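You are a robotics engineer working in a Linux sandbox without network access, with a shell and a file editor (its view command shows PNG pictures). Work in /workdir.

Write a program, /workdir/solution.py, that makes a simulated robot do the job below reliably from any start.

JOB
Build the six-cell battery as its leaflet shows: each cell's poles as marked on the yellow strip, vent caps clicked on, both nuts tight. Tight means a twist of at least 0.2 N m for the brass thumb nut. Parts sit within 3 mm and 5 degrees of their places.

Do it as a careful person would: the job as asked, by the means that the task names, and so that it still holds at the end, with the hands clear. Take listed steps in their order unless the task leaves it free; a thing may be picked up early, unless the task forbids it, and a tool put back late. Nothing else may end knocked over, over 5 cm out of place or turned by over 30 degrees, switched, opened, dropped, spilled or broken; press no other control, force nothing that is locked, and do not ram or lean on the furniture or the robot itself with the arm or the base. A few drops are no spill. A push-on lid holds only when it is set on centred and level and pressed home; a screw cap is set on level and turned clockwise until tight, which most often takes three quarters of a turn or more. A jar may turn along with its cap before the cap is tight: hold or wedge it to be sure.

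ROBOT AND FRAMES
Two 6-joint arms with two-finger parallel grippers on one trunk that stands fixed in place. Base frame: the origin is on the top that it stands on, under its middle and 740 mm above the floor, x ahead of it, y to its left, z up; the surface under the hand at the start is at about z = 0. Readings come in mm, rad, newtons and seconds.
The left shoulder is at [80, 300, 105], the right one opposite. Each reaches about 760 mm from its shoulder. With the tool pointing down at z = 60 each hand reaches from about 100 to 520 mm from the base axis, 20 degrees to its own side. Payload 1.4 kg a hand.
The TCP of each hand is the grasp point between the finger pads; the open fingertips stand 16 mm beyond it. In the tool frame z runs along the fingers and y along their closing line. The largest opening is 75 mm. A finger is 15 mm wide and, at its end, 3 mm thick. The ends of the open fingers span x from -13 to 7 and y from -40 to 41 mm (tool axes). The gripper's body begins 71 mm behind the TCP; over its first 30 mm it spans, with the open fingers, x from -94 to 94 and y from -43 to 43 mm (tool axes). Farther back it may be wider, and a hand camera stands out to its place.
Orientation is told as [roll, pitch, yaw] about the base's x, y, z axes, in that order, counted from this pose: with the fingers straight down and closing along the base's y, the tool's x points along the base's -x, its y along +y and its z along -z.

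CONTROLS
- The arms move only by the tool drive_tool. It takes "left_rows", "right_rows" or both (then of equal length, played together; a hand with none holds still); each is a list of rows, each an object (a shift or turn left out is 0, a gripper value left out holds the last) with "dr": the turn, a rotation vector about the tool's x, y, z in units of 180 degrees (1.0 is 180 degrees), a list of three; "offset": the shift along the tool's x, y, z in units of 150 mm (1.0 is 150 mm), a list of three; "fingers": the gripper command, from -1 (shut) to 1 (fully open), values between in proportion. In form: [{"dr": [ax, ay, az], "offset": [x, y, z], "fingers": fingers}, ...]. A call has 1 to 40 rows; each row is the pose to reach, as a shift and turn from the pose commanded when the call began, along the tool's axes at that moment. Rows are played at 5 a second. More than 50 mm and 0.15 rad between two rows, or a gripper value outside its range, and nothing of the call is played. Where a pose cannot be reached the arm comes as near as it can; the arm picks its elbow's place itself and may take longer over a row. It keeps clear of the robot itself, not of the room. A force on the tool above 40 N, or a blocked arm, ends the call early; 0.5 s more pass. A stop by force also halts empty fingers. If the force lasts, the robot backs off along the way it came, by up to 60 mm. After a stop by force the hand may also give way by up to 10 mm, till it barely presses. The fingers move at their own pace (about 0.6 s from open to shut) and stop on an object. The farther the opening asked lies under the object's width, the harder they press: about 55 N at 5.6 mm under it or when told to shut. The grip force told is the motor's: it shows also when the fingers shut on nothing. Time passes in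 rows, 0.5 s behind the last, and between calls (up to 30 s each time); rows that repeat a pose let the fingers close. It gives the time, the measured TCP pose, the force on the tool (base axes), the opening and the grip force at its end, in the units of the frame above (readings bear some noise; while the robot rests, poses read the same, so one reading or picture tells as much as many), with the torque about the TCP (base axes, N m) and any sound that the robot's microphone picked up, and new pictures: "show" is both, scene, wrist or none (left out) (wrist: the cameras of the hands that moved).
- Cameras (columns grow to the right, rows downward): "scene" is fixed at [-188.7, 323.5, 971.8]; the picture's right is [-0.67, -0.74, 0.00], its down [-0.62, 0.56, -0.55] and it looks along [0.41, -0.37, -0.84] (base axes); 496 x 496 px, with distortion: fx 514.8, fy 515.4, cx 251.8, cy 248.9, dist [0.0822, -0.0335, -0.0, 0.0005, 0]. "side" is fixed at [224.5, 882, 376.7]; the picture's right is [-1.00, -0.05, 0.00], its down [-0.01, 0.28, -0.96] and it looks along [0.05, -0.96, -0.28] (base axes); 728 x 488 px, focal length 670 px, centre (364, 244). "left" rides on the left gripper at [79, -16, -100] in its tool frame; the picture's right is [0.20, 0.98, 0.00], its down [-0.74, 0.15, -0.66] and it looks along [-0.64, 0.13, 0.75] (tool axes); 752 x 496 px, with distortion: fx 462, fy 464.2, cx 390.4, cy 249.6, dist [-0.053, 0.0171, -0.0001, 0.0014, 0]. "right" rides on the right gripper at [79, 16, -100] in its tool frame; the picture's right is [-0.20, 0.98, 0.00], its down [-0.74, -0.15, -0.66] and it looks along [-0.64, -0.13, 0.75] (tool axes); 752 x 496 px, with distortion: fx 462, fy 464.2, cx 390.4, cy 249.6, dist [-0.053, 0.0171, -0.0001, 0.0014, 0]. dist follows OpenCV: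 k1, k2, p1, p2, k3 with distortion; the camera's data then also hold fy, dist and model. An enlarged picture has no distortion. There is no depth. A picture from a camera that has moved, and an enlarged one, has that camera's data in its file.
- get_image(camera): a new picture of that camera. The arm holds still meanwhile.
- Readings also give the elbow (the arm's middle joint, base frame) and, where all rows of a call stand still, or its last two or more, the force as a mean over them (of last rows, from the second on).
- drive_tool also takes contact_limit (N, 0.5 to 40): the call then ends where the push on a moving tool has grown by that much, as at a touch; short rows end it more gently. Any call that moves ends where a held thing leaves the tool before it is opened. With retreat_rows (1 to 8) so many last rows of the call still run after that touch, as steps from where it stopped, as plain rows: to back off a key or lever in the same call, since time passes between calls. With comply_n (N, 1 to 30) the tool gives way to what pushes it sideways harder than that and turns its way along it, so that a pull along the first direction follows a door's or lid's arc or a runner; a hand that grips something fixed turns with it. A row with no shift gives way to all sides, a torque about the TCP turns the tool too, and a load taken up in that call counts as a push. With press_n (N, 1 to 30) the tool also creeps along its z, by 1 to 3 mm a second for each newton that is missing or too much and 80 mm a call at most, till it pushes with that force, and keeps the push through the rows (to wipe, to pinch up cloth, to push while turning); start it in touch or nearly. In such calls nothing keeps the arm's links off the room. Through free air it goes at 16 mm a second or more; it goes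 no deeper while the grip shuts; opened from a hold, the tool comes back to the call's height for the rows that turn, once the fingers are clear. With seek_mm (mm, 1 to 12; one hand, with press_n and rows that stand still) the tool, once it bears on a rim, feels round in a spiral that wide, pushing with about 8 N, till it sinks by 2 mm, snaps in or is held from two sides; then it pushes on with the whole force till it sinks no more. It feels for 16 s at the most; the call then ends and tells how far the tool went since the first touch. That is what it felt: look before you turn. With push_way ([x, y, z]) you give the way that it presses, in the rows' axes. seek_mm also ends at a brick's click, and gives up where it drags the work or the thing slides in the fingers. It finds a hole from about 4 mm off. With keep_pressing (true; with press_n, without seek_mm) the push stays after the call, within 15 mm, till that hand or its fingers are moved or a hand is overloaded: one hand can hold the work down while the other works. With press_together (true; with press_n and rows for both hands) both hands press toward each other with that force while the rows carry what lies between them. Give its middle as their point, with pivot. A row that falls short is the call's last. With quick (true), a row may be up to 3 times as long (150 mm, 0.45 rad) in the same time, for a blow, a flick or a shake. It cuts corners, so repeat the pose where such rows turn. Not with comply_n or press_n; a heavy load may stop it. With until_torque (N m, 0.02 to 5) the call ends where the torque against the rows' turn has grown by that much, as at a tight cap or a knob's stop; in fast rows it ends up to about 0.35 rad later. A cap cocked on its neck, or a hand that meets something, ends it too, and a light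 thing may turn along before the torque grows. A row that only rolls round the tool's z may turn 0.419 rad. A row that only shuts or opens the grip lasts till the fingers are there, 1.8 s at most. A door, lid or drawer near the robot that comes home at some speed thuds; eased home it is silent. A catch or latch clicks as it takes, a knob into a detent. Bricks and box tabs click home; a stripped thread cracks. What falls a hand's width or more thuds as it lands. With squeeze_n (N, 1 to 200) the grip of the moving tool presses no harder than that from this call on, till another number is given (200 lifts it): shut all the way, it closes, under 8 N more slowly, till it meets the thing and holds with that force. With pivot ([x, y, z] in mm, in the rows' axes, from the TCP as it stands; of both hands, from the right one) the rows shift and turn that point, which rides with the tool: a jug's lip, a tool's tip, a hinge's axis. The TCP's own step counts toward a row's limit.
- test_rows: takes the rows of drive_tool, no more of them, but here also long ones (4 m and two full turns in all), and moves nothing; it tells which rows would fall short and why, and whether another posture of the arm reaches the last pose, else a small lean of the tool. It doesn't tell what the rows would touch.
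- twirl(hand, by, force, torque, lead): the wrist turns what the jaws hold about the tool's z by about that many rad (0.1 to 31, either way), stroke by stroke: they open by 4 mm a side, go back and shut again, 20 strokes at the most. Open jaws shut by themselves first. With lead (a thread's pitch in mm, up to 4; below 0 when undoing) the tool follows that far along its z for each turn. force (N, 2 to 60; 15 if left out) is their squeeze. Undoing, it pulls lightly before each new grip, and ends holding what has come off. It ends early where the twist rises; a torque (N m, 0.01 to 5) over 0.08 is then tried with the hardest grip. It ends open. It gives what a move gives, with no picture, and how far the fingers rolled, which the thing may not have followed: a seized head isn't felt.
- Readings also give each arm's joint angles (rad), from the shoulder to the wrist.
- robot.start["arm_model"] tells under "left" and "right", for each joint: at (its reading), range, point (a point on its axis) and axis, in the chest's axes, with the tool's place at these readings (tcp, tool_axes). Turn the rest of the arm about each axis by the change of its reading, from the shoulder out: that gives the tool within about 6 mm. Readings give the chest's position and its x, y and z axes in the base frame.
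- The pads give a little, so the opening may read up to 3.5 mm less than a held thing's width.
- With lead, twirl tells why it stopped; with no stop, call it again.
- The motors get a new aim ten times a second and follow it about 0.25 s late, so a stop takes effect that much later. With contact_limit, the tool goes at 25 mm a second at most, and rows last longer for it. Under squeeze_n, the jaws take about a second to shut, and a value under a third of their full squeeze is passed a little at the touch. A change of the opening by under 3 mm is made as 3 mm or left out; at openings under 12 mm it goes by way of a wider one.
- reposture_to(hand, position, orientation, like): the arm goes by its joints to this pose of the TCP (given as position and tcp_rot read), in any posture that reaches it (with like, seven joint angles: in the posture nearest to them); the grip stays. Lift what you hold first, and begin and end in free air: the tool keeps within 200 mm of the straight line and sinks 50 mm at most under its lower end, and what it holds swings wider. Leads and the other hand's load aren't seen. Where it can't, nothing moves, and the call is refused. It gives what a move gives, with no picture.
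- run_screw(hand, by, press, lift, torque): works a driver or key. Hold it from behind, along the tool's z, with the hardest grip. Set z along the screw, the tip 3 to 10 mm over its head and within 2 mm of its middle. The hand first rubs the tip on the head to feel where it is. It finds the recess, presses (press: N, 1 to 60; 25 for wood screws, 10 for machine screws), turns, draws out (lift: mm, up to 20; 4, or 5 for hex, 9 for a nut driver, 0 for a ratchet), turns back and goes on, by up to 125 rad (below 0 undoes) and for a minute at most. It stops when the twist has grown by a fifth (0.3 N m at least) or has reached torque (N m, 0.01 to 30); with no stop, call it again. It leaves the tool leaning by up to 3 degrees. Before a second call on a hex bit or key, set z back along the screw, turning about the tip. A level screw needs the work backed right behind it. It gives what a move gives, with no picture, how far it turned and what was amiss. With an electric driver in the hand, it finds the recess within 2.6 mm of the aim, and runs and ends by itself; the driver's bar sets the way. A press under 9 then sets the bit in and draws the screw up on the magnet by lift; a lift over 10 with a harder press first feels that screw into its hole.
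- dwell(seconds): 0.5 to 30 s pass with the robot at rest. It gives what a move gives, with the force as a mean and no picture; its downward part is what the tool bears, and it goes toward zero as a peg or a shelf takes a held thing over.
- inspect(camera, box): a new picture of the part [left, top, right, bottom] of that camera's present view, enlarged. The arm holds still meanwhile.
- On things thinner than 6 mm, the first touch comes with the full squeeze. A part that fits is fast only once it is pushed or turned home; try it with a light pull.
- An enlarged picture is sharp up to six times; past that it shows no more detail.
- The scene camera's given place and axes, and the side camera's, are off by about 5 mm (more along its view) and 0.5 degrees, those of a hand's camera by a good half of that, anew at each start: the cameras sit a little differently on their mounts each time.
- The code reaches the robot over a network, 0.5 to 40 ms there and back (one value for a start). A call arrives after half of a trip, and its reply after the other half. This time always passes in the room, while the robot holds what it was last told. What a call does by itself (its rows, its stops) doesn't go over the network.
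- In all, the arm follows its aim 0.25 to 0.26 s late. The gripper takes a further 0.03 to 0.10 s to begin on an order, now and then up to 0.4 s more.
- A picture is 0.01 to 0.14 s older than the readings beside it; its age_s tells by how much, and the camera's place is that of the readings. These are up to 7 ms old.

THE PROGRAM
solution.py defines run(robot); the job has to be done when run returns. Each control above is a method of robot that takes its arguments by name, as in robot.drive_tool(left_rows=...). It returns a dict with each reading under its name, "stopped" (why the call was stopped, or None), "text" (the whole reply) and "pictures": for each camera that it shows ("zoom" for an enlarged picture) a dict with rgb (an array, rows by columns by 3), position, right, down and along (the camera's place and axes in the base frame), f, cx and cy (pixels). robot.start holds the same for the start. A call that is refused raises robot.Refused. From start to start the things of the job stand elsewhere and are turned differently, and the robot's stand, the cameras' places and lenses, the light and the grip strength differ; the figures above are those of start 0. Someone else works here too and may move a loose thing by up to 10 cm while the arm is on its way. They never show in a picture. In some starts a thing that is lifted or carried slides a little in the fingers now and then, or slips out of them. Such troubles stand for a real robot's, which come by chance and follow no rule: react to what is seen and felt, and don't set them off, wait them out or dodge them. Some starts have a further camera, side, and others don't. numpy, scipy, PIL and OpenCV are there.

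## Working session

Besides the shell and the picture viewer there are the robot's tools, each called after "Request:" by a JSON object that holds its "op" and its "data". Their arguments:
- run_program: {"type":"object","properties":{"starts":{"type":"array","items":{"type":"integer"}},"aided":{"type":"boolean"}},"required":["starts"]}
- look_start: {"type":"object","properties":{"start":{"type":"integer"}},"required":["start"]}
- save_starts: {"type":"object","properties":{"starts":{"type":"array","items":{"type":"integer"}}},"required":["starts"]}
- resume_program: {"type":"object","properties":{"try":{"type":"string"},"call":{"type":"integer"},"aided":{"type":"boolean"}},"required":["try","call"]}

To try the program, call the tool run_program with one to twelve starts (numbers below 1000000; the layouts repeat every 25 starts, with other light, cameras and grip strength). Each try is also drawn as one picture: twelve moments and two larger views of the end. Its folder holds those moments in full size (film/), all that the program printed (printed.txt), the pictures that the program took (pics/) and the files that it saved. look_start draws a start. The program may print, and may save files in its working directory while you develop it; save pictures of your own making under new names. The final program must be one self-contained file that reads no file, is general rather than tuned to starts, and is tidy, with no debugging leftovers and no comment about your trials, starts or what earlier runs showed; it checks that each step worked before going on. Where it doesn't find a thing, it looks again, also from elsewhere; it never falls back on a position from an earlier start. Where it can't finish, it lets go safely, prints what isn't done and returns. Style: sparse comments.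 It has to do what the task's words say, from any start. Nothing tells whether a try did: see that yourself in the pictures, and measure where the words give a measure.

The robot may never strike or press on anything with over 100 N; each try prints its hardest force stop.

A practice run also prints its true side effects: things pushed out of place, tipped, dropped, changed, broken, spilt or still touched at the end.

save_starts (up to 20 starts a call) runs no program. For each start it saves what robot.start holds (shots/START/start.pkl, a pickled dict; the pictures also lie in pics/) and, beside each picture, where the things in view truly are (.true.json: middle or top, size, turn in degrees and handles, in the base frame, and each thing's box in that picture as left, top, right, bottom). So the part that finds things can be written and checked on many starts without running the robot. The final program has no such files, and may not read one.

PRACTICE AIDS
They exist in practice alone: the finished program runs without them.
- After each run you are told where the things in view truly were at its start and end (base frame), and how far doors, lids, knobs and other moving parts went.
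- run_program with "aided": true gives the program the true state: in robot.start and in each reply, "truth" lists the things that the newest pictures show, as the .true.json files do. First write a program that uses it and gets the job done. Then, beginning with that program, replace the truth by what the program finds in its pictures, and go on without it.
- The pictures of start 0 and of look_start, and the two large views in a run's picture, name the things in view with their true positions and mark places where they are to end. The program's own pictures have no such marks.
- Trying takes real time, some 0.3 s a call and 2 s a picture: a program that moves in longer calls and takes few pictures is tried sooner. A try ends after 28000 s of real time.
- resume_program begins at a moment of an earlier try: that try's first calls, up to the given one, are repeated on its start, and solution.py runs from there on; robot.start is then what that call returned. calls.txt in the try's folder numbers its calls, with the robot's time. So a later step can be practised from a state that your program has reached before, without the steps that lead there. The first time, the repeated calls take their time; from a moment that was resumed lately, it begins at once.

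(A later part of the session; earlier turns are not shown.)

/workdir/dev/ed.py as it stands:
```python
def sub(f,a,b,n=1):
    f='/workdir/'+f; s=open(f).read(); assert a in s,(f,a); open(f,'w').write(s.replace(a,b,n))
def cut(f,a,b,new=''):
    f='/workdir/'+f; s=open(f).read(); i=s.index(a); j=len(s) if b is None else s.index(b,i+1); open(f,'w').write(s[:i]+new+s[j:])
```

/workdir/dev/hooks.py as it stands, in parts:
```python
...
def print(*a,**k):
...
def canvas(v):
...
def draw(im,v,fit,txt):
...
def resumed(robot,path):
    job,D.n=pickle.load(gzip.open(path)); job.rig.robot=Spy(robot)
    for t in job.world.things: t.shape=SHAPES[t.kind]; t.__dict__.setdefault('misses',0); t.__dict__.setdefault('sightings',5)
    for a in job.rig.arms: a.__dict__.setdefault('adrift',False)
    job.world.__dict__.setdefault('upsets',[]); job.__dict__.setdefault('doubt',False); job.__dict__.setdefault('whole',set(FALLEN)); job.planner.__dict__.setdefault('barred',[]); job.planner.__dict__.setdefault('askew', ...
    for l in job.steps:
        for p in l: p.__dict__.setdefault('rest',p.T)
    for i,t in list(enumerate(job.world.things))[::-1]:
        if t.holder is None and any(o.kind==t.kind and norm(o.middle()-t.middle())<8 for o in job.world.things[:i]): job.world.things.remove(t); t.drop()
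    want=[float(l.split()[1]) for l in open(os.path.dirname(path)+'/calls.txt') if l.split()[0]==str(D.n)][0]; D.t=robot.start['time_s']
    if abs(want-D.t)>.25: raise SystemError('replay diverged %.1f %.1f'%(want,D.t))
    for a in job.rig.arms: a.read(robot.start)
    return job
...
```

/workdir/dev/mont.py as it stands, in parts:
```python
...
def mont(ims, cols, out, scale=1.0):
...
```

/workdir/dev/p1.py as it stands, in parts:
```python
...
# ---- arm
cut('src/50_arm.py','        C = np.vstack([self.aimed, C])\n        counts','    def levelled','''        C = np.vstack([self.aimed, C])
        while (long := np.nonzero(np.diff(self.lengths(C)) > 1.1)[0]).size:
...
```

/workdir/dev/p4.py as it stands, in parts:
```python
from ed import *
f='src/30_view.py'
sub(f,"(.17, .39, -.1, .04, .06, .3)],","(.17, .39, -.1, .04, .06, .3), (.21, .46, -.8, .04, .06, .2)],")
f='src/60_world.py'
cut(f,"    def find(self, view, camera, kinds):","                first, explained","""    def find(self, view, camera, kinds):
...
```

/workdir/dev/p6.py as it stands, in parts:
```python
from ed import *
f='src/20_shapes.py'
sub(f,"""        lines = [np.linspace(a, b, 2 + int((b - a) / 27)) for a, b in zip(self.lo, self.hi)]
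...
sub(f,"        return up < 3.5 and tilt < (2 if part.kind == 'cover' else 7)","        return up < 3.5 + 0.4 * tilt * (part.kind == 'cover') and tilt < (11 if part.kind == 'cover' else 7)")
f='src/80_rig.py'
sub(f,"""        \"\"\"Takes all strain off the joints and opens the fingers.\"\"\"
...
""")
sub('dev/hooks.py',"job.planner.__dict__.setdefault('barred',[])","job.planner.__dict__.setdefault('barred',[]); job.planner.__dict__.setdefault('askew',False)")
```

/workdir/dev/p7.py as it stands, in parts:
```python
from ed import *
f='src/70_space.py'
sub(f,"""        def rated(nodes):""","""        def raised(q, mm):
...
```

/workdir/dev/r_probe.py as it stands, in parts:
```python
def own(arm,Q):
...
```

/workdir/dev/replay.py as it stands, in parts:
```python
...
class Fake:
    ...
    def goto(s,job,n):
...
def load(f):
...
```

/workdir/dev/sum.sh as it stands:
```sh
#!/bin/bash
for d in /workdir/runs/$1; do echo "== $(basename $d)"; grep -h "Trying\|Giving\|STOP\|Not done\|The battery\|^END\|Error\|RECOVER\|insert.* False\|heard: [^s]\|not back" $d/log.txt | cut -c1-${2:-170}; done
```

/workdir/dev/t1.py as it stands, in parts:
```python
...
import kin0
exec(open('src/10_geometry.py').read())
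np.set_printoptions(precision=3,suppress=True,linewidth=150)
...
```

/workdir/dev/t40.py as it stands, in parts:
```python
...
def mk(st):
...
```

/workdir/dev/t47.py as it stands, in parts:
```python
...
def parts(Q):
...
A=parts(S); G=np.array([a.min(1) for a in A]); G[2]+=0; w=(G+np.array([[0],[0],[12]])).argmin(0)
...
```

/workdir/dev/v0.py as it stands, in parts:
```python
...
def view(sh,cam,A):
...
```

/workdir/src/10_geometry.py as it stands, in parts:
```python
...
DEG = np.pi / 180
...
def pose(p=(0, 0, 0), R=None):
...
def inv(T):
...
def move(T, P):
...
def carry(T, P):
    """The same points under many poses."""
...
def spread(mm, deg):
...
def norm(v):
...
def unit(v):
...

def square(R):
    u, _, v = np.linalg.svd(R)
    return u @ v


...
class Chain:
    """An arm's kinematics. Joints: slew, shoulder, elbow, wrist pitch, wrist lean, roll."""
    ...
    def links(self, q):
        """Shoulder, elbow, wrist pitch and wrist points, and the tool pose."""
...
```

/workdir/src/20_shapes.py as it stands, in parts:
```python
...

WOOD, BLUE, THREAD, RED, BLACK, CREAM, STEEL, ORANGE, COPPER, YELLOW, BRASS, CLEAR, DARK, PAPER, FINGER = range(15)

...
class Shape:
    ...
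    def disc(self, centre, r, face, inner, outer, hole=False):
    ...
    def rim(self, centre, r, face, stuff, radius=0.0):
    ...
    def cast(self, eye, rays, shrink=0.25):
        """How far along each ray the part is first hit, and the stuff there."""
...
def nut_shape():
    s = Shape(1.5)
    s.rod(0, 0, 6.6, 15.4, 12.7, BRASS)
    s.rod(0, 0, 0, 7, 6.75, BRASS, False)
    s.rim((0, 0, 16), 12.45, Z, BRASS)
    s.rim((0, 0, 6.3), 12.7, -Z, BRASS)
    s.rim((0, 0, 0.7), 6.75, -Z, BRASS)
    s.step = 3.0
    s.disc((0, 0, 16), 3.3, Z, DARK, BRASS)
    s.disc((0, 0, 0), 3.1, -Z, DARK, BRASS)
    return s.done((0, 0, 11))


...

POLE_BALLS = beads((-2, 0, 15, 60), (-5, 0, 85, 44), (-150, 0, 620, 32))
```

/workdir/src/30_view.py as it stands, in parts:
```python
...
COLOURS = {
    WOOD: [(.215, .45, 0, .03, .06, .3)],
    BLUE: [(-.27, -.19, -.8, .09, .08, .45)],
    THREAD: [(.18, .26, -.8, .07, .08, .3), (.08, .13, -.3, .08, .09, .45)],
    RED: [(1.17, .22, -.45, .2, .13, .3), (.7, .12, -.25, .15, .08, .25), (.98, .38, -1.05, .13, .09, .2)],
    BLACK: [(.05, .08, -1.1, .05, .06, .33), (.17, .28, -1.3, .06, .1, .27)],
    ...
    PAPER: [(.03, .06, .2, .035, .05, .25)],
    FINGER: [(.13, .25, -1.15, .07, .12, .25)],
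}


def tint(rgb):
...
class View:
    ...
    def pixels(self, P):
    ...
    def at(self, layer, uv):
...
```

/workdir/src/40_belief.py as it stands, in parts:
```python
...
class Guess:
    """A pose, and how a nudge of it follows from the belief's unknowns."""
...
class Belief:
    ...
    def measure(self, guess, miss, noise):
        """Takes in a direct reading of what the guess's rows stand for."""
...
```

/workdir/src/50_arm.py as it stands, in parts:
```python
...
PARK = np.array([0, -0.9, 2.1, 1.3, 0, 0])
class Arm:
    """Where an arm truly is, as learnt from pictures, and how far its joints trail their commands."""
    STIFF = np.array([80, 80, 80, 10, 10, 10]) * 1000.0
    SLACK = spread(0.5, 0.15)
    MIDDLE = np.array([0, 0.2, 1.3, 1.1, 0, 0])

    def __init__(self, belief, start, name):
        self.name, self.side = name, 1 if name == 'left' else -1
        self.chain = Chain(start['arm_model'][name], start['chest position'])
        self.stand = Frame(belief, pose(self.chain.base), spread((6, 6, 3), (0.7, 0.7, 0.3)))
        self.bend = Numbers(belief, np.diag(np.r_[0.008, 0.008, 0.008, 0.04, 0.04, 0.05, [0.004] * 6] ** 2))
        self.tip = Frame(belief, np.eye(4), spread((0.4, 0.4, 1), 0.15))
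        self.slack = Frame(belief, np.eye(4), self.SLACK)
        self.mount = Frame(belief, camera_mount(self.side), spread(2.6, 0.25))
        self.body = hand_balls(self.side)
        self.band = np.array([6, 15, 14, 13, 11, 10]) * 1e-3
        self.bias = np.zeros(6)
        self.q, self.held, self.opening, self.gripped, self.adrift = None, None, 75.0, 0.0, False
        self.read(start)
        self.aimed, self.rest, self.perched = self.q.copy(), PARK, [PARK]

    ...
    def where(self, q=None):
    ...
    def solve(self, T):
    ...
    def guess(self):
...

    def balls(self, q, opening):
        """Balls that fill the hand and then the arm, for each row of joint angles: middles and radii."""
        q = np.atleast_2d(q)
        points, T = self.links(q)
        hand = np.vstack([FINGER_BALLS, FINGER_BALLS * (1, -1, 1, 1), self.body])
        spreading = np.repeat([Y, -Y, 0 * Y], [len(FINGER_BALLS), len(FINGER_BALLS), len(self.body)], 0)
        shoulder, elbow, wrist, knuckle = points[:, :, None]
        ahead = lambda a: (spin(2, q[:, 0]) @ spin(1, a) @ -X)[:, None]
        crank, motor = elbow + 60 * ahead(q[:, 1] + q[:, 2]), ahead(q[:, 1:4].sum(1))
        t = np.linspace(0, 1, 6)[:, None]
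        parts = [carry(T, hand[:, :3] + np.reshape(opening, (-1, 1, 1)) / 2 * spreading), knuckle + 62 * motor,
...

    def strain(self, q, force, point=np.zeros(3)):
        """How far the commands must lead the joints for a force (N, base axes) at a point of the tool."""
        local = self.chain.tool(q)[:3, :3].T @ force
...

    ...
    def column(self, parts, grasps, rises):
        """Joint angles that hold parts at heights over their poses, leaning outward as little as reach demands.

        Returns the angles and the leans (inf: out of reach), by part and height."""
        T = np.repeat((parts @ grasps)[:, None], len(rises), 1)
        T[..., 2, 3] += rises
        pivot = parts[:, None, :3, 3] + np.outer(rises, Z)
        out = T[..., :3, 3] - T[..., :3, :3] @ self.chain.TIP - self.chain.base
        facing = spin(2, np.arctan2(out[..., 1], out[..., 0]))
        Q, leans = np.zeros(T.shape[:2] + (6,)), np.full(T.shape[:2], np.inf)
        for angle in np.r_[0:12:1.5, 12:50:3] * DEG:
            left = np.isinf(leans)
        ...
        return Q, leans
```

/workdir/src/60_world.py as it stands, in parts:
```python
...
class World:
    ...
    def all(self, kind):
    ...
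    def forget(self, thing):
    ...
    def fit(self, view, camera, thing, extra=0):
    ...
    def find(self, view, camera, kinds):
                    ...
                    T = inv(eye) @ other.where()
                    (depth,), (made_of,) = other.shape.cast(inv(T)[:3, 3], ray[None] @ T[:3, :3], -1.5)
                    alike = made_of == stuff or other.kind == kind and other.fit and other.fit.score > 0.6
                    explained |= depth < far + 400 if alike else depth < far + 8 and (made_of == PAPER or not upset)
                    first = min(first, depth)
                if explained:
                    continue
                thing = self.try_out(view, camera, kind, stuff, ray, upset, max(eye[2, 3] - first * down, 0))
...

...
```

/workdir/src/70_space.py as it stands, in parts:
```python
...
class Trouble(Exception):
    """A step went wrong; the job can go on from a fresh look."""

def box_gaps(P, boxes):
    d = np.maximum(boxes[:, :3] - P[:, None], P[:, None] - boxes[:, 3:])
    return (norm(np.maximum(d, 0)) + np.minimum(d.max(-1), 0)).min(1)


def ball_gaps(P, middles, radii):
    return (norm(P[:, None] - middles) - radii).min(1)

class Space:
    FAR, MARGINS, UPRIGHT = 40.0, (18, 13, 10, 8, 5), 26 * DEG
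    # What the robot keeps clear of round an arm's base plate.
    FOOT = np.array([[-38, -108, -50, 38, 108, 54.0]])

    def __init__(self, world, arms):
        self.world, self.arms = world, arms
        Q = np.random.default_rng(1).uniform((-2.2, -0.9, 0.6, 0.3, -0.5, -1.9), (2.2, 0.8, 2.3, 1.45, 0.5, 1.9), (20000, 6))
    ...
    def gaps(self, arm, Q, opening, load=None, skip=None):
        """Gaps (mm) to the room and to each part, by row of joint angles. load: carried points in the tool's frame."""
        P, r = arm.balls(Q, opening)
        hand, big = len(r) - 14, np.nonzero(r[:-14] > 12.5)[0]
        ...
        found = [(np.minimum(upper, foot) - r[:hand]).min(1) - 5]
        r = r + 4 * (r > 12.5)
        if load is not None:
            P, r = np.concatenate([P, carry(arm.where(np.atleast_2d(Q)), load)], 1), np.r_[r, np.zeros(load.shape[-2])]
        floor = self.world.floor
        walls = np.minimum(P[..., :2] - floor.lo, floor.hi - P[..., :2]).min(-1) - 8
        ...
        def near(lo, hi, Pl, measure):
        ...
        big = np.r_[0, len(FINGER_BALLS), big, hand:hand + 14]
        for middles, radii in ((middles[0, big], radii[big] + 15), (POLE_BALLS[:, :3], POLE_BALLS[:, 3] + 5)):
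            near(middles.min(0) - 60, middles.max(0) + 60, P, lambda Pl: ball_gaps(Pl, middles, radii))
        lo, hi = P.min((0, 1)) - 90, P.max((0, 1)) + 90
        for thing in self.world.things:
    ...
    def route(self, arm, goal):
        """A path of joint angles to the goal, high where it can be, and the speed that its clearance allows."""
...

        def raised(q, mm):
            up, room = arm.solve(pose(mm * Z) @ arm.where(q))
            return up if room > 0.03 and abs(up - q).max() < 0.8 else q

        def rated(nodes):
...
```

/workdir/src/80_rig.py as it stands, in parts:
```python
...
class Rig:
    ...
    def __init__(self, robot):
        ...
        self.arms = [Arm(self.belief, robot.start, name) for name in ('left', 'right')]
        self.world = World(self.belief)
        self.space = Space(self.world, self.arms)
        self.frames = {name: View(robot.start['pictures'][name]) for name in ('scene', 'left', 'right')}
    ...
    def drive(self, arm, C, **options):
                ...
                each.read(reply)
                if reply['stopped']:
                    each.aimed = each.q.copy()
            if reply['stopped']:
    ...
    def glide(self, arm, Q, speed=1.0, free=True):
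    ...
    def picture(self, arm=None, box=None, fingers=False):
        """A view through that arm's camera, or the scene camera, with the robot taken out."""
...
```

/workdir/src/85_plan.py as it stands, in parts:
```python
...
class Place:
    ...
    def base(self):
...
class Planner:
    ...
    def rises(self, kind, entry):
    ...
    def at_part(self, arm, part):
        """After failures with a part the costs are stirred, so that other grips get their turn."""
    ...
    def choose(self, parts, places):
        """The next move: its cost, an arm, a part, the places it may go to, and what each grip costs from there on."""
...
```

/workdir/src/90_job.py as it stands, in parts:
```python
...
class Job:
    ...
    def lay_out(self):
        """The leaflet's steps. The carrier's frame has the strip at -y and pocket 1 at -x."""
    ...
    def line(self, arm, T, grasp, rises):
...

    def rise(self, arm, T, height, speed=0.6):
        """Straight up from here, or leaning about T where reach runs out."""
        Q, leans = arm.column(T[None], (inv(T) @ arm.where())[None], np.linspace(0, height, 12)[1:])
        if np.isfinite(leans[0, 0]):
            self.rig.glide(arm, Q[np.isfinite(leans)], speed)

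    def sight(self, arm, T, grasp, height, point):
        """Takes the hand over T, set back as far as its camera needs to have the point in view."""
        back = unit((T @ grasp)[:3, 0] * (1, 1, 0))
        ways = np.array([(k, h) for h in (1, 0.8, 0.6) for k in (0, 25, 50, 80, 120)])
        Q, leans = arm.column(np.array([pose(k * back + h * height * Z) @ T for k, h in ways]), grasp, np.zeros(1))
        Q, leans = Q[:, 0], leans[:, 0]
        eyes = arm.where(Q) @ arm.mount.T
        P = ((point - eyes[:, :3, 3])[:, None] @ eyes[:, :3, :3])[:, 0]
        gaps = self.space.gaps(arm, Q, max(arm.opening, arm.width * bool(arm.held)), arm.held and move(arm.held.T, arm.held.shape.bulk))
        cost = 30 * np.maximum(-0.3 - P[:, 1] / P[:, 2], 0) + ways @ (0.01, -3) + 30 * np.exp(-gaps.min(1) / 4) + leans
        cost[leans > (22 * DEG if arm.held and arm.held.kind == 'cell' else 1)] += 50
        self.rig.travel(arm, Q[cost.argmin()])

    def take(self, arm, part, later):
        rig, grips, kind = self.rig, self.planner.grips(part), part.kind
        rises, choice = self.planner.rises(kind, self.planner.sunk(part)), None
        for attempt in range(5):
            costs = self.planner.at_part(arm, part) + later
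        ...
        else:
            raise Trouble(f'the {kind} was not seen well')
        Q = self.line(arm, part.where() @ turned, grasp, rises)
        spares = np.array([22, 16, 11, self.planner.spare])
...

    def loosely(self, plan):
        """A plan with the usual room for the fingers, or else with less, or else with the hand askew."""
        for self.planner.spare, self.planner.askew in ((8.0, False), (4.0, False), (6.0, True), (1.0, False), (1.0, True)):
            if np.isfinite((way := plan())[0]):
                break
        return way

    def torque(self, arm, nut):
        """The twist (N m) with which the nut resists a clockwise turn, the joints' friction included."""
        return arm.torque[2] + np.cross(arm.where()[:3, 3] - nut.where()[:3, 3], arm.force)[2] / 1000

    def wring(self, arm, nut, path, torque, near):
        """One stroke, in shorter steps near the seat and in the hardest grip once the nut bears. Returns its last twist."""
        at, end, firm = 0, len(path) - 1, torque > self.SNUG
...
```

```bash
cd /workdir/dev && cat > p8.py <<'E'
from ed import *
# gauge
sub('src/50_arm.py',"spread((6, 6, 3), (0.7, 0.7, 0.3))","spread((20, 20, 8), (0.7, 0.7, 0.3))")
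sub('src/50_arm.py',"self.aimed, self.rest, self.perched = self.q.copy(), PARK, [PARK]","self.aimed, self.rest, self.perched, self.refused = self.q.copy(), PARK, [PARK], []")
sub('src/80_rig.py',"""        self.world = World(self.belief)
""","""        # Before the arms have moved the hands are about where they read, which ties the belief to the base frame.
        left, right = (hand.T[:3, :3] @ hand.A[:3] for hand in (arm.guess() for arm in self.arms))
        self.belief.measure(Guess(None, np.vstack([left, right, (left + right)[:2] / 2])), np.zeros(8), [3] * 6 + [0.3] * 2)
        self.world = World(self.belief)
""")
# own body
cut('src/50_arm.py',"    def balls(self, q, opening):","        hand = np.vstack","""    def balls(self, q, opening, as_read=False):
        \"\"\"Balls that fill the hand and then the arm, for each row of joint angles: middles and radii.\"\"\"
        q = np.atleast_2d(q)
        points, T = (self.chain if as_read else self).links(q)
""")
sub('src/50_arm.py',"    def strain(self","""    def own_gaps(self, q, P, r):
        \"\"\"Gaps (mm) from these balls to the upper arm, the base plate and the camera's pole.

        The robot guards them by its readings, so they count both as the arm truly stands and as it reads.\"\"\"
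        def gaps(P, base):
            hand, shoulder, upper = P[:, :-14], P[:, -6, None], (P[:, -1] - P[:, -6])[:, None]
            t = np.clip(((hand - shoulder) * upper).sum(-1) / Chain.UPPER ** 2, 0, 1)
            arm = norm(hand - shoulder - t[..., None] * upper) - np.interp(t, (0, 0.6, 1), (50, 30, 41))
            foot = box_gaps(abs(hand - base * (1, 1, 0)).reshape(-1, 3), self.FOOT).reshape(arm.shape)
            return np.minimum((np.minimum(arm, foot) - core[:-14]).min(1), (pole_gaps(P) - core).min(1) - 2)

        core = r * np.where((r > 12.5) & (np.arange(len(r)) < len(r) - 14), 0.6, 1)
        found = gaps(P, self.stand.T[:3, 3]) - 1
        if (close := found < 45).any():
            found[close] = np.minimum(found[close], gaps(self.balls(q[close], 35, True)[0], self.chain.base) - 6)
        return np.min([found] + [100 * norm(q - refused) - 10 for refused in self.refused], 0)

    def fell_short(self, C):
        \"\"\"Notes which of these rows the robot will have refused for its own body's sake.\"\"\"
        gaps = self.own_gaps(C, *self.balls(C, self.width))
        self.refused += [C[gaps.argmin()]] * bool(gaps.min() < 12)

    def strain(self""")
sub('src/50_arm.py',"    MIDDLE = np.array([0, 0.2, 1.3, 1.1, 0, 0])\n","    MIDDLE = np.array([0, 0.2, 1.3, 1.1, 0, 0])\n    FOOT = np.array([[-99, -199, -50, 40, 105, 57.0]])\n")
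cut('src/70_space.py',"def box_gaps","def ball_gaps")
sub('src/10_geometry.py',"def square(R):","""def box_gaps(P, boxes):
    d = np.maximum(boxes[:, :3] - P[:, None], P[:, None] - boxes[:, 3:])
    return (norm(np.maximum(d, 0)) + np.minimum(d.max(-1), 0)).min(1)


def square(R):""")
cut('src/70_space.py',"def ball_gaps","class Space")
sub('src/20_shapes.py',"(-150, 0, 620, 32))","""(-150, 0, 620, 32))


def pole_gaps(P):
    x, y, z = np.moveaxis(P, -1, 0)
    return np.hypot(x - np.interp(z, (85, 620), (-4, -150)), y) - np.interp(z, (30, 80, 300), (64, 40, 22))""")
cut('src/70_space.py',"    # What the robot keeps clear","\n    def __init__")
cut('src/70_space.py',"        P, r = arm.balls(Q, opening)","        r = r + 4","""        Q = np.atleast_2d(Q)
        P, r = arm.balls(Q, opening)
        hand, big = len(r) - 14, np.nonzero(r[:-14] > 12.5)[0]
        found = [arm.own_gaps(Q, P, r)]
""")
sub('src/70_space.py',"""            P, r = np.concatenate([P, carry(arm.where(np.atleast_2d(Q)), load)], 1), np.r_[r, np.zeros(load.shape[-2])]
""","""            load = carry(arm.where(Q), load)
            P, r = np.concatenate([P, load], 1), np.r_[r, np.zeros(load.shape[1])]
            found = [np.minimum(found[0], pole_gaps(load).min(1) - 8)]
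""")
cut('src/70_space.py',"        for middles, radii in ((middles","        lo, hi = P.min","""        middles, radii = middles[0, big], radii[big] + 15
        near(middles.min(0) - 60, middles.max(0) + 60, P, lambda Pl: (norm(Pl[:, None] - middles) - radii).min(1))
""")
sub('src/80_rig.py',"""            if reply['stopped']:
                raise Trouble""","""            if 'out of reach' in reply['text'] or 'block' in (reply['stopped'] or ''):
                arm.fell_short(rows)
            if reply['stopped']:
                raise Trouble""")
# outward lift near the base
sub('src/50_arm.py',"""        T = np.repeat((parts @ grasps)[:, None], len(rises), 1)
        T[..., 2, 3] += rises
        pivot = parts[:, None, :3, 3] + np.outer(rises, Z)
""","""        T = np.repeat((parts @ grasps)[:, None], len(rises), 1)
        away = (parts[:, None, :3, 3] - self.chain.base) * (1, 1, 0)
        aside = np.clip(parts[:, 2, 3, None] + rises - 35, 0, np.maximum(125 - norm(away), 0)) * (rises > 0)
        lift = np.outer(rises, Z) + unit(away) * aside[..., None]
        T[..., :3, 3] += lift
        pivot = parts[:, None, :3, 3] + lift
""")
sub('src/50_arm.py',"""        Returns the angles and the leans""","""        Close to the arm's base the line bends outward. Returns the angles and the leans""")
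sub('dev/hooks.py',"a.__dict__.setdefault('adrift',False)","a.__dict__.setdefault('adrift',False); a.__dict__.setdefault('refused',[])")
sub('dev/replay.py',"a.__dict__.setdefault('adrift',False)","a.__dict__.setdefault('adrift',False); a.__dict__.setdefault('refused',[])")
E
python3 p8.py; grep -n "\[:, 2:\]\|\[0, 4:\]\|POLE_BALLS\|FOOT" ../src/*.py; grep -rh "STOP" ../runs/*/log.txt | cut -c1-150 | sed 's/STOP [0-9]*//' | sort | uniq -c | sort -rn | head -20
```

```text
../src/20_shapes.py:105:        t0, t1 = (r[:, 2] + shrink - eye[2]) / d[:, 2:], (r[:, 3] - shrink - eye[2]) / d[:, 2:]
../src/20_shapes.py:270:POLE_BALLS = beads((-2, 0, 15, 60), (-5, 0, 85, 44), (-150, 0, 620, 32))
../src/50_arm.py:13:    FOOT = np.array([[-99, -199, -50, 40, 105, 57.0]])
../src/50_arm.py:93:            foot = box_gaps(abs(hand - base * (1, 1, 0)).reshape(-1, 3), self.FOOT).reshape(arm.shape)
../src/80_rig.py:128:        view.hide_balls(move(inv(eye), POLE_BALLS[:, :3]), POLE_BALLS[:, 3] + 5)
../src/90_job.py:101:        gaps = np.array([self.space.gaps(arm, Q, width + spare, skip=part)[:, 2:].min() for spare in spares])
../src/90_job.py:265:        gaps = np.array([self.space.gaps(arm, arm.q, arm.gripped + spare + 1.5)[0, 4:].min() for spare in spares])
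      4     stopped in row 6 (left hand): the held thing left the tool; the commanded pose is now the measured one
      3     stopped in row 2 (right hand): the force on the tool passed its limit at 40 N (the readings are from after the stop); the commanded pose i
      2     stopped in row 5 (right hand): the held thing left the tool; the commanded pose is now the measured one
      2     stopped in row 2 (right hand): the force on the tool passed its limit at 40 N (the readings are from after the stop); the commanded pose 
      1     stopped in row 6 (right hand): the held thing left the tool; the commanded pose is now the measured one
      1     stopped in row 4 (right hand): the held thing left the tool; the commanded pose is now the measured one
      1     stopped in row 28 (left hand): the held thing left the tool; the commanded pose is now the measured one
      1     stopped in row 21 (right hand): the arm was blocked (arm near the robot's body); the commanded pose is now the measured one
      1     stopped in row 2 (right hand): the held thing left the tool; the commanded pose is now the measured one
      1     stopped in row 17 (left hand): the held thing left the tool; the commanded pose is now the measured one
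      1     stopped in row 14 (right hand): the held thing left the tool; the commanded pose is now the measured one
```

```bash
cd /workdir/dev && cat > p9.py <<'E'
from ed import *
sub('src/50_arm.py',"aside = np.clip(parts[:, 2, 3, None] + rises - 35, 0, np.maximum(125 - norm(away), 0)) * (rises > 0)\n        lift = np.outer(rises, Z) + unit(away) * aside[..., None]",
"lift = np.outer(rises, Z) + unit(away) * np.clip(1.5 * (rises - 42), 0, np.maximum(130 - norm(away), 0))[..., None]")
sub('src/70_space.py',"""        def raised(q, mm):
            up, room = arm.solve(pose(mm * Z) @ arm.where(q))
""","""        def raised(q, mm):
            away = (arm.where(q)[:3, 3] - arm.chain.base) * (1, 1, 0)
            up, room = arm.solve(pose(mm * Z + unit(away) * np.clip(150 - norm(away), 0, mm)) @ arm.where(q))
""")
cut('src/90_job.py',"    def rise(self","    def take(self",'''    def rise(self, arm, T, height, speed=0.6):
        """Straight up from here, or leaning about T where reach runs out, as far as the robot's own body allows."""
        Q, leans = arm.column(T[None], (inv(T) @ arm.where())[None], np.linspace(0, height, 12)[1:])
        Q = np.vstack([arm.q, Q[np.isfinite(leans)]])
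        gaps = arm.own_gaps(Q, *arm.balls(Q, arm.width))
        Q = Q[1:np.argmin(np.r_[gaps > min(gaps[0], 0) - 4, False])]
        if len(Q):
            self.rig.glide(arm, Q, speed)

    def sight(self, arm, T, grasp, height, point):
        """Takes the hand over T, set back as far as its camera needs to have the point in view."""
        back, shares, shifts = unit((T @ grasp)[:3, 0] * (1, 1, 0)), np.array([1, 0.8, 0.6]), (0, 25, 50, 80, 120)
        ways = np.array(list(itertools.product(shifts, shares)))
        Q, leans = arm.column(np.array([pose(k * back) @ T for k in shifts]), grasp, shares * height)
        Q, leans = Q.reshape(-1, 6), leans.ravel()
        eyes = arm.where(Q) @ arm.mount.T
        P = ((point - eyes[:, :3, 3])[:, None] @ eyes[:, :3, :3])[:, 0]
        gaps = self.space.gaps(arm, Q, max(arm.opening, arm.width * bool(arm.held)), arm.held and move(arm.held.T, arm.held.shape.bulk))
        cost = 30 * np.maximum(-0.3 - P[:, 1] / P[:, 2], 0) + ways @ (0.01, -3) + 30 * np.exp(-gaps.min(1) / 4) + leans
        cost[leans > (22 * DEG if arm.held and arm.held.kind == 'cell' else 1)] += 50
        self.rig.travel(arm, Q[cost.argmin()])

''')
cut('src/90_job.py',"    def loosely(self","    def torque(self",'''    def loosely(self, plan):
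        """The best plan with the usual room for the fingers; if that is poor, with less room or with the hand askew."""
        ways = []
        for manner in ((8.0, False, 0), (4.0, False, 8), (6.0, True, 12), (1.0, False, 40), (1.0, True, 44)):
            if ways and min(ways)[0] < manner[2] + 14:
                break
            self.planner.spare, self.planner.askew = manner[:2]
            way = plan()
            ways.append((way[0] + manner[2], manner, way))
        _, (self.planner.spare, self.planner.askew, _), way = min(ways)
        return way

''')
E
python3 p9.py; cat > t51.py <<'E'
from t40 import *
# near-base parts under stand offsets
for st,p in ((12,(-10,-291)),(13,(134,-303)),(14,(130,-338))):
  for off in ((0,0),(15,0),(-15,0),(0,15),(0,-15)):
    job=mk(st); W=job.world; rig=job.rig; P=job.planner; arm=rig.arms[1]
    W.strip=9; W.marks[0]=9*(-1)**np.arange(6); job.lay_out()
    part=min(W.all('cap'),key=lambda t:norm(t.where()[:2,3]-p))
    for pl,c in zip(job.steps[0]+job.steps[1],W.all('cell')): c.holder=pl.base(); c.T=pl.T; pl.part=c
    arm.stand.T=pose((*off,0))@arm.stand.T
    t=time.time(); cost,a,_,targets,later=job.loosely(lambda:P.choose([part],job.steps[2])); t=time.time()-t
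    if np.isinf(cost): print(st,off,'INF %.1f'%t); continue
    grips=P.grips(part); c=P.at_part(a,part)+later; s,g=np.unravel_index(c.argmin(),c.shape); G=grips.poses[g]; T=part.where()@grips.turns[s]
    a.opening=38; rises=P.rises('cap',0); Q=job.line(a,T,G,rises); own=a.own_gaps(Q,*a.balls(Q,30))
    notes=[]
    def travel(arm,q,*k,**kw):
        try: notes.append(round(18*job.space.route(arm,q)[1]))
        except Trouble: notes.append('X')
        arm.q=q
    rig.travel=travel
    job.sight(a,T,G,rises[2]+45,move(T,part.shape.key)); eye=a.where()@a.mount.T; Pp=move(inv(eye),move(T,part.shape.key)); notes.append((Pp[:2]/Pp[2]).round(2))
    travel(a,Q[2]); a.q=Q[-1]; a.held=part; part.holder=a; part.T=inv(G); a.width=16; a.opening=0; travel(a,PARK)
    print(st,off,'%.1fs cost %.1f'%(t,cost),a.name,P.spare,P.askew,grips.tilts[g],targets[0].name,own.round(),notes,flush=True)
E
export OMP_NUM_THREADS=1; time python3 t51.py
```

```text
12 (0, 0) 7.8s cost 15.3 right 6.0 True -30 vent cap 1 [ 5.  5.  5. -0. -1. 12.] [10, array([-0.01, -0.24]), 18, 10]
12 (15, 0) 2.5s cost 4.7 right 8.0 False -30 vent cap 1 [10. 11. 13. 12. 12. 27.] [18, array([-0.08, -0.22]), 18, 18]
12 (-15, 0) INF 20.9
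12 (0, 15) 16.6s cost 29.3 right 1.0 True -30 vent cap 1 [ 5.  5.  4. -2. -3.  8.] [5, array([ 0.05, -0.26]), 18, 10]
12 (0, -15) 10.4s cost 4.9 right 6.0 True -30 vent cap 1 [ 5.  5.  5.  5.  5. 16.] [5, array([-0.01, -0.24]), 18, 10]
13 (0, 0) 3.6s cost 3.9 right 8.0 False 10 vent cap 1 [140. 139. 138. 138. 137. 137.] [18, array([-0.01, -0.31]), 18, 18]
13 (15, 0) 4.4s cost 3.9 right 8.0 False 10 vent cap 1 [126. 126. 126. 126. 126. 126.] [18, array([-0.01, -0.31]), 18, 18]
13 (-15, 0) 2.9s cost 3.9 right 8.0 False 10 vent cap 1 [152. 151. 151. 149. 148. 147.] [18, array([-0.01, -0.31]), 18, 18]
13 (0, 15) 2.9s cost 3.9 right 8.0 False 10 vent cap 1 [142. 141. 141. 140. 140. 139.] [18, array([-0.01, -0.31]), 18, 18]
13 (0, -15) 2.9s cost 3.9 right 8.0 False 10 vent cap 1 [138. 138. 137. 136. 136. 136.] [18, array([-0.01, -0.31]), 18, 18]
14 (0, 0) 5.9s cost 4.7 right 6.0 True -30 vent cap 1 [ 6.  6.  6.  6. 11. 27.] [18, array([ 0.05, -0.28]), 18, 18]
14 (15, 0) 11.8s cost 17.2 right 1.0 True -30 vent cap 1 [-1. -1. -1. -1. -0. 11.] [18, array([-0.08, -0.26]), 18, 18]
14 (-15, 0) 2.5s cost 7.1 right 8.0 False -15 vent cap 1 [ 8.  9.  6.  4.  8. 29.] [18, array([-0.11, -0.31]), 18, 18]
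14 (0, 15) 5.7s cost 4.3 right 6.0 True -30 vent cap 1 [11. 11. 11.  8. 10. 25.] [18, array([ 0.06, -0.23]), 18, 18]
14 (0, -15) 5.1s cost 4.7 right 6.0 True -30 vent cap 1 [ 6.  6.  6.  6.  7. 19.] [18, array([ 0.05, -0.28]), 18, 18]
real	2m41.663s
user	2m6.747s
sys	0m6.852s
```

```bash
cd /workdir && for d in runs/03[24]*; do echo $d $(grep -c "nut!" $d/log.txt) $(grep -c "nut=" $d/log.txt) $(grep "look.*W.*nut!" $d/log.txt | awk '{print $2}' | head -30 | tr '\n' ' '); done; dev/sum.sh '034*' 150; cat dev/vs.py
```

```text
runs/032_start104 20 76 22 24 34 36 38 45 90 96 130 187 189 191 197 199 566 572
runs/032_start105 17 18 23 26 94 134 187 195 208 210 214 292 298 392 404 406 416 418
runs/032_start106 14 19 26 28 38 55 81 109 116 118 256 290 390 416 441
runs/032_start107 17 75 25 28 32 60 66 89 135 144 214 293 299 399 406 447 536
runs/034_start108 9 74 35 37 44 71 96 135 141 151
runs/034_start109 17 85 20 35 74 80 97 144 169 181 208 216 530 532 540
runs/034_start110 15 17 20 22 29 78 135 143 162 174 180 186 224 233
runs/034_start111 10 77 22 25 27 29 47 196 311 422 486
runs/034_start113 14 27 21 30 32 45 77 105 124 131 190 206 217 227 260
runs/034_start114 11 22 39 283 347 358 366 368 370 372
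== 034_start108
   STOP 125 stopped in row 6 (left hand): the held thing left the tool; the commanded pose is now the measured one
Trying again: the left arm was stopped: stopped in row 6 (left hand): the held thing left the tool; the commanded pose is now the measured one
RECOVER 125 213.0 [('left', array([237.,  91., 193.]), 0.0)]
Trying again: the cap is not under the hand
RECOVER 236 394.2 [('left', array([208., -77.,  40.]), 37.6)]
  insert 387-394 0.4s vent cap 6 False off [1.11 4.04 1.04 0.  ] rel [-0.93 -0.6   4.04] F [0.9 2.5 8.7] q [ 1.07  0.75  0.81  1.26 -0.44 -0.89]
The battery is built.
END 952 1563.4 real 2169
== 034_start109
Trying again: the fingers did not get round the cell
RECOVER 179 530.2 [('right', array([511.,  14.,  89.]), 73.8)]
The battery is built.
END 921 1772.8 real 2365
== 034_start110
   STOP 40 stopped in row 5 (right hand): the held thing left the tool; the commanded pose is now the measured one
Trying again: the right arm was stopped: stopped in row 5 (right hand): the held thing left the tool; the commanded pose is now the measured one
RECOVER 40 69.1 [('right', array([179., -17., 183.]), 0.0)]
   STOP 170 stopped in row 6 (left hand): the held thing left the tool; the commanded pose is now the measured one
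Trying again: the left arm was stopped: stopped in row 6 (left hand): the held thing left the tool; the commanded pose is now the measured one
RECOVER 170 275.4 [('left', array([558., 211., 160.]), 0.0)]
Trying again: no free way for the right arm
RECOVER 244 410.3 []
Trying again: no free way for the right arm
RECOVER 244 410.3 []
Trying again: the right arm fell short of its aim
RECOVER 250 435.9 [('right', array([121.,  -2.,  45.]), 73.8)]
Trying again: the right arm fell short of its aim
RECOVER 256 451.6 [('right', array([120.,  -2.,  74.]), 59.7)]
Trying again: the right arm fell short of its aim
RECOVER 262 467.3 [('right', array([119.,   1.,  72.]), 59.7)]
Trying again: the right arm fell short of its aim
RECOVER 270 482.2 [('right', array([120.,   1.,  56.]), 73.8)]
Trying again: the right arm fell short of its aim
RECOVER 279 498.9 [('right', array([120.,  -1.,  50.]), 73.8)]
Trying again: the right arm fell short of its aim
RECOVER 287 514.2 [('right', array([121.,  -2.,  55.]), 73.8)]
    if D.n>D.most or D.troubles>D.patience: raise SystemError('too long')
SystemError: too long
END 289 516.2 real 695
== 034_start111
Trying again: no free way for the left arm
RECOVER 61 170.6 [('left', array([374., 184., 164.]), 51.7)]
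The battery is built.
END 939 1628.5 real 2327
== 034_start113
   STOP 37 stopped in row 5 (right hand): the held thing left the tool; the commanded pose is now the measured one
Trying again: the right arm was stopped: stopped in row 5 (right hand): the held thing left the tool; the commanded pose is now the measured one
RECOVER 37 70.2 [('right', array([ 93., -74., 175.]), 0.0)]
   STOP 184 stopped in row 17 (left hand): the held thing left the tool; the commanded pose is now the measured one
   SOUND 184 heard: thud
Trying again: the left arm was stopped: stopped in row 17 (left hand): the held thing left the tool; the commanded pose is now the measured one
RECOVER 184 318.1 [('left', array([122.,  11., 179.]), 0.0)]
Trying again: the cap was not seen well
RECOVER 441 760.0 [('left', array([ 270., -145.,   92.]), 37.8)]
Trying again: the cap was not seen well
RECOVER 453 793.3 [('left', array([ 270., -143.,   89.]), 37.8)]
Trying again: the cap was not seen well
RECOVER 465 822.1 [('left', array([ 270., -145.,   91.]), 37.8)]
Trying again: the cap was not seen well
RECOVER 477 854.9 [('left', array([ 270., -144.,   87.]), 37.8)]
Trying again: the cap was not seen well
RECOVER 489 895.1 [('left', array([ 271., -146.,   86.]), 37.8)]
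Trying again: the cap was not seen well
RECOVER 501 932.4 [('left', array([ 271., -147.,   94.]), 37.8)]
Trying again: the cap was not seen well
RECOVER 513 970.3 [('left', array([ 272., -144.,   88.]), 37.8)]
Trying again: the cap does not lie as it did
RECOVER 518 992.9 [('right', array([ 144., -140.,   96.]), 37.8)]
    if D.n>D.most or D.troubles>D.patience: raise SystemError('too long')
SystemError: too long
END 520 995.6 real 1318
== 034_start114
   STOP 343 stopped in row 21 (right hand): the arm was blocked (arm near the robot's body); the commanded pose is now the measured one
Trying again: the right arm was stopped: stopped in row 21 (right hand): the arm was blocked (arm near the robot's body); the commanded pose is now th
RECOVER 343 493.1 [('right', array([ 156., -321.,   55.]), 41.5)]
Trying again: the fingers did not get round the cap
RECOVER 356 512.3 [('right', array([ 147., -323.,   28.]), 41.1)]
Trying again: the right arm fell short of its aim
RECOVER 359 518.3 [('right', array([ 150., -322.,   73.]), 41.5)]
Trying again: no cap can be brought to its place
RECOVER 366 537.5 [('right', array([ 194., -424.,  219.]), 41.5)]
Trying again: the right arm fell short of its aim
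RECOVER 377 580.2 [('right', array([ 154., -323.,   54.]), 41.5)]
Trying again: the right arm fell short of its aim
RECOVER 380 588.4 [('right', array([ 148., -324.,   73.]), 41.5)]
Trying again: the right arm fell short of its aim
RECOVER 383 601.5 [('right', array([ 150., -324.,   58.]), 41.5)]
Trying again: the right arm fell short of its aim
RECOVER 386 611.1 [('right', array([ 150., -323.,   60.]), 41.5)]
Trying again: the right arm fell short of its aim
RECOVER 389 622.3 [('right', array([ 154., -325.,   57.]), 41.5)]
Giving up: the right arm fell short of its aim
RECOVER 392 630.4 [('right', array([ 147., -322.,   73.]), 41.5)]
Not done: vent cap 1 is not in place; link 1-2 is not in place; link 3-4 is not in place; link 5-6 is not in place; link 2-3 is not in place; link 4-5
END 398 641.3 real 810
import sys,glob,cv2
sys.path.insert(0,'/workdir/dev')
from mont import mont
d=glob.glob('/workdir/runs/'+sys.argv[1])[0]; fs=[]
for a in sys.argv[4:]:
    if '-' in a:
        lo,hi=map(int,a.split('-')); fs+=[f for f in sorted(glob.glob(d+'/v*.jpg')) if lo<=int(f[-8:-4])<=hi]
    else: fs.append(d+'/v%04d.jpg'%int(a))
mont([cv2.imread(f) for f in fs],int(sys.argv[2]),'/workdir/dev/m1.png',float(sys.argv[3]))
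```

```bash
cd /workdir && python3 dev/vs.py 034_start114 3 0.6 283 347 358 366 368 370; grep "nut!" runs/034_start114/log.txt; cat dev/why.py
```

```text
   look 11 S lea=87 car=67 cel=62 cel=57 cel!32 cov!28 cov!20 cov=88 lin=77 lin!23 lin!23 nut!20
   look 13 S car=84 cov=88 cel=81 lea=63 cel=76 nut!31
   look 16 S cel=77 cel=84 cel!25 nut!13
   look 39 W car=84 cov=82 cel=69 cel=70 cel!69 lin=63 nut!24
   look 283 W lin=83 lin=79 lin=90 cap=86 nut!100 cap=86 lin=81
   look 347 W lin=80 cap=88 nut!75 nut!0
   look 358 W lin=82 nut=79 cap=92 nut!10
   look 366 W lin=74 nut!29 cap=73 cap=52 nut!41 nut!33
   look 368 W lin=74 cap=68 nut!35 nut!36
   look 370 W car=75 cov=76 cel=86 cel=77 cel=84 cel=83 cel!0 lin=79 lin=77 cap=59 lin=55 nut!39
   look 372 W car=72 cov=89 cel=84 cel=84 cel=84 cel=84 cel!75 nut!29 lin=71 cap=57 cap!32 nut=71 nut!38 nut!27 nut!40
from lib import *
def why(job,arm,kind,T,entry=0.,skip=None):
    P=job.planner; grips,rises=GRIPS[kind],P.rises(kind,entry); names=['own','table','walls','clutter','other','pole']
    for s,S in enumerate(grips.turns):
        for g,G in enumerate(grips.poses):
            q,room=arm.solve(T@S@G)
            if room<-.05: continue
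            Q,le=arm.column((T@S)[None],G[None],rises); load=move(inv(G),SHAPES[kind].bulk); load=np.where((rises>entry+3)[:,None,None],load,-arm.chain.TIP*.8)
            gp=job.space.gaps(arm,Q[0],grips.widths[g]+P.spare,load,skip).min(0); k=gp.argmin()
            print(arm.name,s,'w',grips.widths[g],'th %.0f'%-np.degrees(np.arcsin(G[2,0])),'room %.2f'%room,q,'lean',(le[0]/DEG).round(),'gap %.1f'%gp[k],names[k] if k<6 else k)
def mkjob(f):
    o,n=ldz(f)
    if isinstance(o,Job): return o
    rig=o; job=Job.__new__(Job); job.rig=rig; job.world,job.space,job.belief=rig.world,rig.space,rig.belief; job.planner=Planner(rig); return job
if __name__=='__main__':
    job=mkjob(sys.argv[1]); p=np.array(sys.argv[3:5],float); t=min(job.world.all(sys.argv[2]),key=lambda t:norm(t.where()[:2,3]-p)); print(t.where()[:3,3],[x.where()[:3,3] for x in job.world.all('leaflet')])
    for a in job.rig.arms: why(job,a,t.kind,t.where(),skip=t)
```

View /workdir/dev/m1.png

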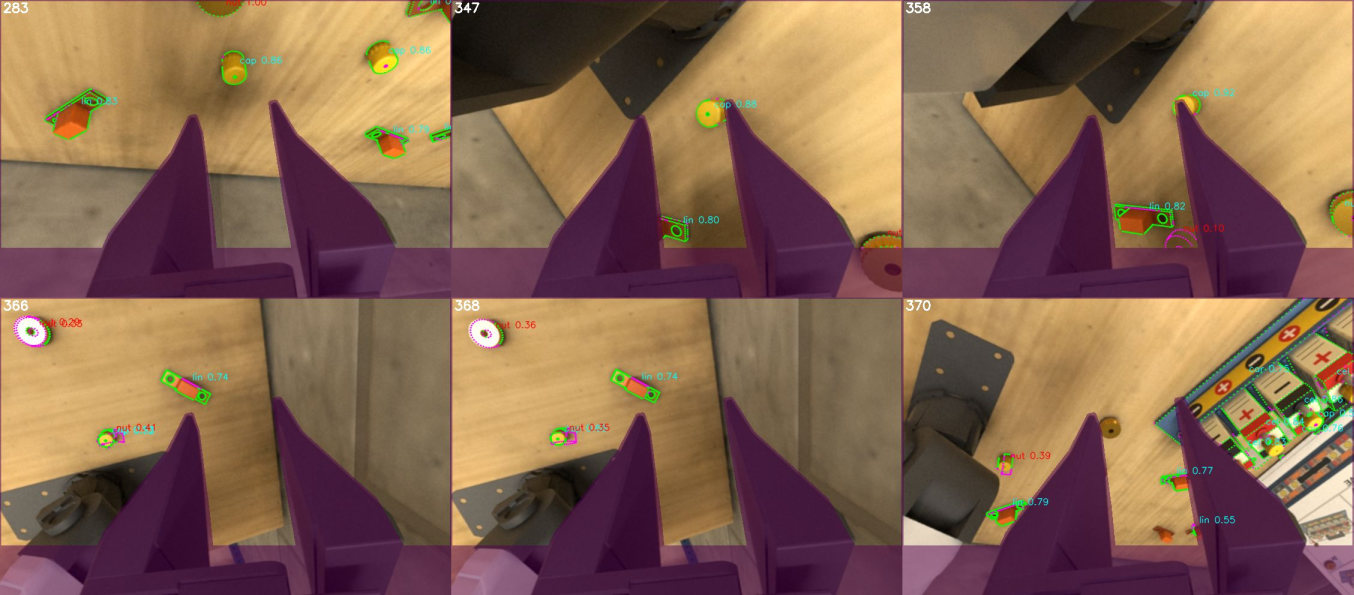

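```bash
cd /workdir/dev && cat > p10.py <<'E'
from ed import *
sub('src/50_arm.py',"        def gaps(P, base):","        def gaps(P):")
sub('src/50_arm.py',"abs(hand - base * (1, 1, 0))","abs(hand - self.chain.base * (1, 1, 0))")
sub('src/50_arm.py',"gaps(P, self.stand.T[:3, 3]) - 1","gaps(P) - 1")
sub('src/50_arm.py',"True)[0], self.chain.base) - 6","True)[0]) - 6")
sub('src/20_shapes.py',"PAPER, FINGER = range(15)","PAPER, FINGER, GLOSS = range(16)")
sub('src/20_shapes.py',"s.rim((0, 0, 16), 12.45, Z, BRASS)","s.rim((0, 0, 16), 12.45, Z, GLOSS)")
sub('src/20_shapes.py',"s.rim((0, 0, 6.3), 12.7, -Z, BRASS)","s.rim((0, 0, 6.3), 12.7, -Z, BRASS)")
sub('src/20_shapes.py',"s.disc((0, 0, 16), 3.3, Z, DARK, BRASS)","s.disc((0, 0, 16), 3.3, Z, DARK, GLOSS)")
sub('src/30_view.py',"""    FINGER: [(.13, .25, -1.15, .07, .12, .25)],
}
""","""    FINGER: [(.13, .25, -1.15, .07, .12, .25)],
}
COLOURS[GLOSS] = COLOURS[BRASS] + [(.02, .35, .4, .06, .22, .15)]
""")
sub('src/60_world.py',"""                    (depth,), (made_of,) = other.shape.cast(inv(T)[:3, 3], ray[None] @ T[:3, :3], -1.5)
                    alike = made_of == stuff or other.kind == kind and other.fit and other.fit.score > 0.6
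""","""                    (depth,), (made_of,) = other.shape.cast(inv(T)[:3, 3], ray[None] @ T[:3, :3], -1.5)
                    alike = made_of == stuff or other.fit and other.fit.score > 0.6 and (other.kind == kind or {made_of, stuff} == {YELLOW, BRASS})
                    if other.kind == 'carrier' and depth < np.inf:
                        x, y, z = abs(move(inv(T), depth * ray))
                        alike |= x < 130 and 29 < y < 34 and 11 < z < 40
""")
sub('src/60_world.py',"alike = made_of == stuff or other.fit and other.fit.score > 0.6 and (other.kind == kind or {made_of, stuff} == {YELLOW, BRASS})",
 "sure = other.fit is not None and other.fit.score > 0.6\n                    alike = made_of == stuff or sure and (other.kind == kind or {made_of, stuff} == {YELLOW, BRASS})")
sub('src/60_world.py',"                    if other.kind == 'carrier' and depth < np.inf:","                    if other.kind == 'carrier' and depth < np.inf:  # its strip")
sub('src/90_job.py',"""        else:
            raise Trouble(f'the {kind} was not seen well')""","""        else:
            if not part.fit and (part.sightings < 4 or part.failures > 1):
                self.world.forget(part)
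            raise Trouble(f'the {kind} was not seen well')""")
E
python3 p10.py; cat > t52.py <<'E'
from replay import *
d='/workdir/runs/034_start114'
F=Fake(d); ims=[]
for pk,n in (('job0359',366),('job0366',368)):
    job=load(d+f'/{pk}.pkl'); arm=F.goto(job,n); v=job.rig.picture(arm)
    for t in job.world.all('nut'):
        f=job.world.fit(v,arm.camera,t); print(n,t.T[:3,3],f.score,f.good)
        if hasattr(f,'line'):
            uv=v.pixels(move(f.T,np.array([[8,0,16],[-8,0,16],[0,8,16],[0,-8,16]]))); print(tint(v.at(v.rgb,uv)))
E
ls ../runs/034_start114/job03*; export OMP_NUM_THREADS=1; python3 t52.py
```

```text
../runs/034_start114/job0312.pkl
../runs/034_start114/job0342.pkl
../runs/034_start114/job0343.pkl
../runs/034_start114/job0345.pkl
../runs/034_start114/job0356.pkl
../runs/034_start114/job0358.pkl
../runs/034_start114/job0359.pkl
../runs/034_start114/job0363.pkl
../runs/034_start114/job0366.pkl
../runs/034_start114/job0375.pkl
../runs/034_start114/job0377.pkl
../runs/034_start114/job0379.pkl
../runs/034_start114/job0380.pkl
../runs/034_start114/job0382.pkl
../runs/034_start114/job0383.pkl
../runs/034_start114/job0385.pkl
../runs/034_start114/job0386.pkl
../runs/034_start114/job0388.pkl
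../runs/034_start114/job0389.pkl
../runs/034_start114/job0391.pkl
../runs/034_start114/job0392.pkl
366 [ 234.86 -217.09   -0.01] 0 False
366 [ 261.38 -293.59   -0.02] 0.29018013020729827 False
[[-0.01  0.18  0.57]
 [-0.01  0.15  0.58]
 [-0.    0.16  0.58]
 [-0.    0.16  0.58]]
368 [ 234.88 -217.07   -0.01] 0 False
```

```bash
cd /workdir/dev && python3 - <<'E'
from ed import *
sub('src/30_view.py',"(.02, .35, .4, .06, .22, .15)","(.05, .3, .45, .07, .25, .12)")
E
export OMP_NUM_THREADS=1; cat >> t52.py <<'E'
    im=canvas(v)
    for t in job.world.all('nut'):
        f=job.world.fit(v,arm.camera,t); draw(im,v,f); 
        if hasattr(f,'line'): print(f.line.inner, f.hit.round(1))
    ims.append(im[:150,:200])
mont(ims,2,'m1.png',3)
E
python3 t52.py
```

```text
366 [ 234.86 -217.09   -0.01] 0 False
366 [ 261.38 -293.59   -0.02] 0.2994057382436658 False
[[-0.01  0.18  0.57]
 [-0.01  0.15  0.58]
 [-0.    0.16  0.58]
 [-0.    0.16  0.58]]
[10 15 10 10 15 10 15 15 15 15 15 12 10 10 15 15 15 15 10 15 15 15 12 15 10 10 12 15 10 10 10 15 15 10 15 10 12 12 15 10 12 12 12 15 10 10 15 10 15 10 10 15 10 15 10 15
 15 10 15 10 10 15 10 10 15 10 15 12 15 12 10 15 15 15 15] [1.  1.  0.  0.  0.  1.  0.2 1.  1.  0.  1.  0.  0.9 0.  0.  0.  1.  1.  0.6 1.  0.  1.  0.  1.  0.4 0.4 0.  0.  0.3 0.4 0.8 0.  0.8 0.8 0.  0.4 0.  0.  0.  1.  0.  0.
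 0.  0.  0.  0.  1.  1.  0.  0.  1.  1.  0.  0.  0.2 0.  1.  0.3 0.  0.4 0.8 0.  0.1 0.  0.  1.  0.4 0.  0.  0.  0.8 0.  1.  1.  1. ]
368 [ 234.88 -217.07   -0.01] 0 False
```

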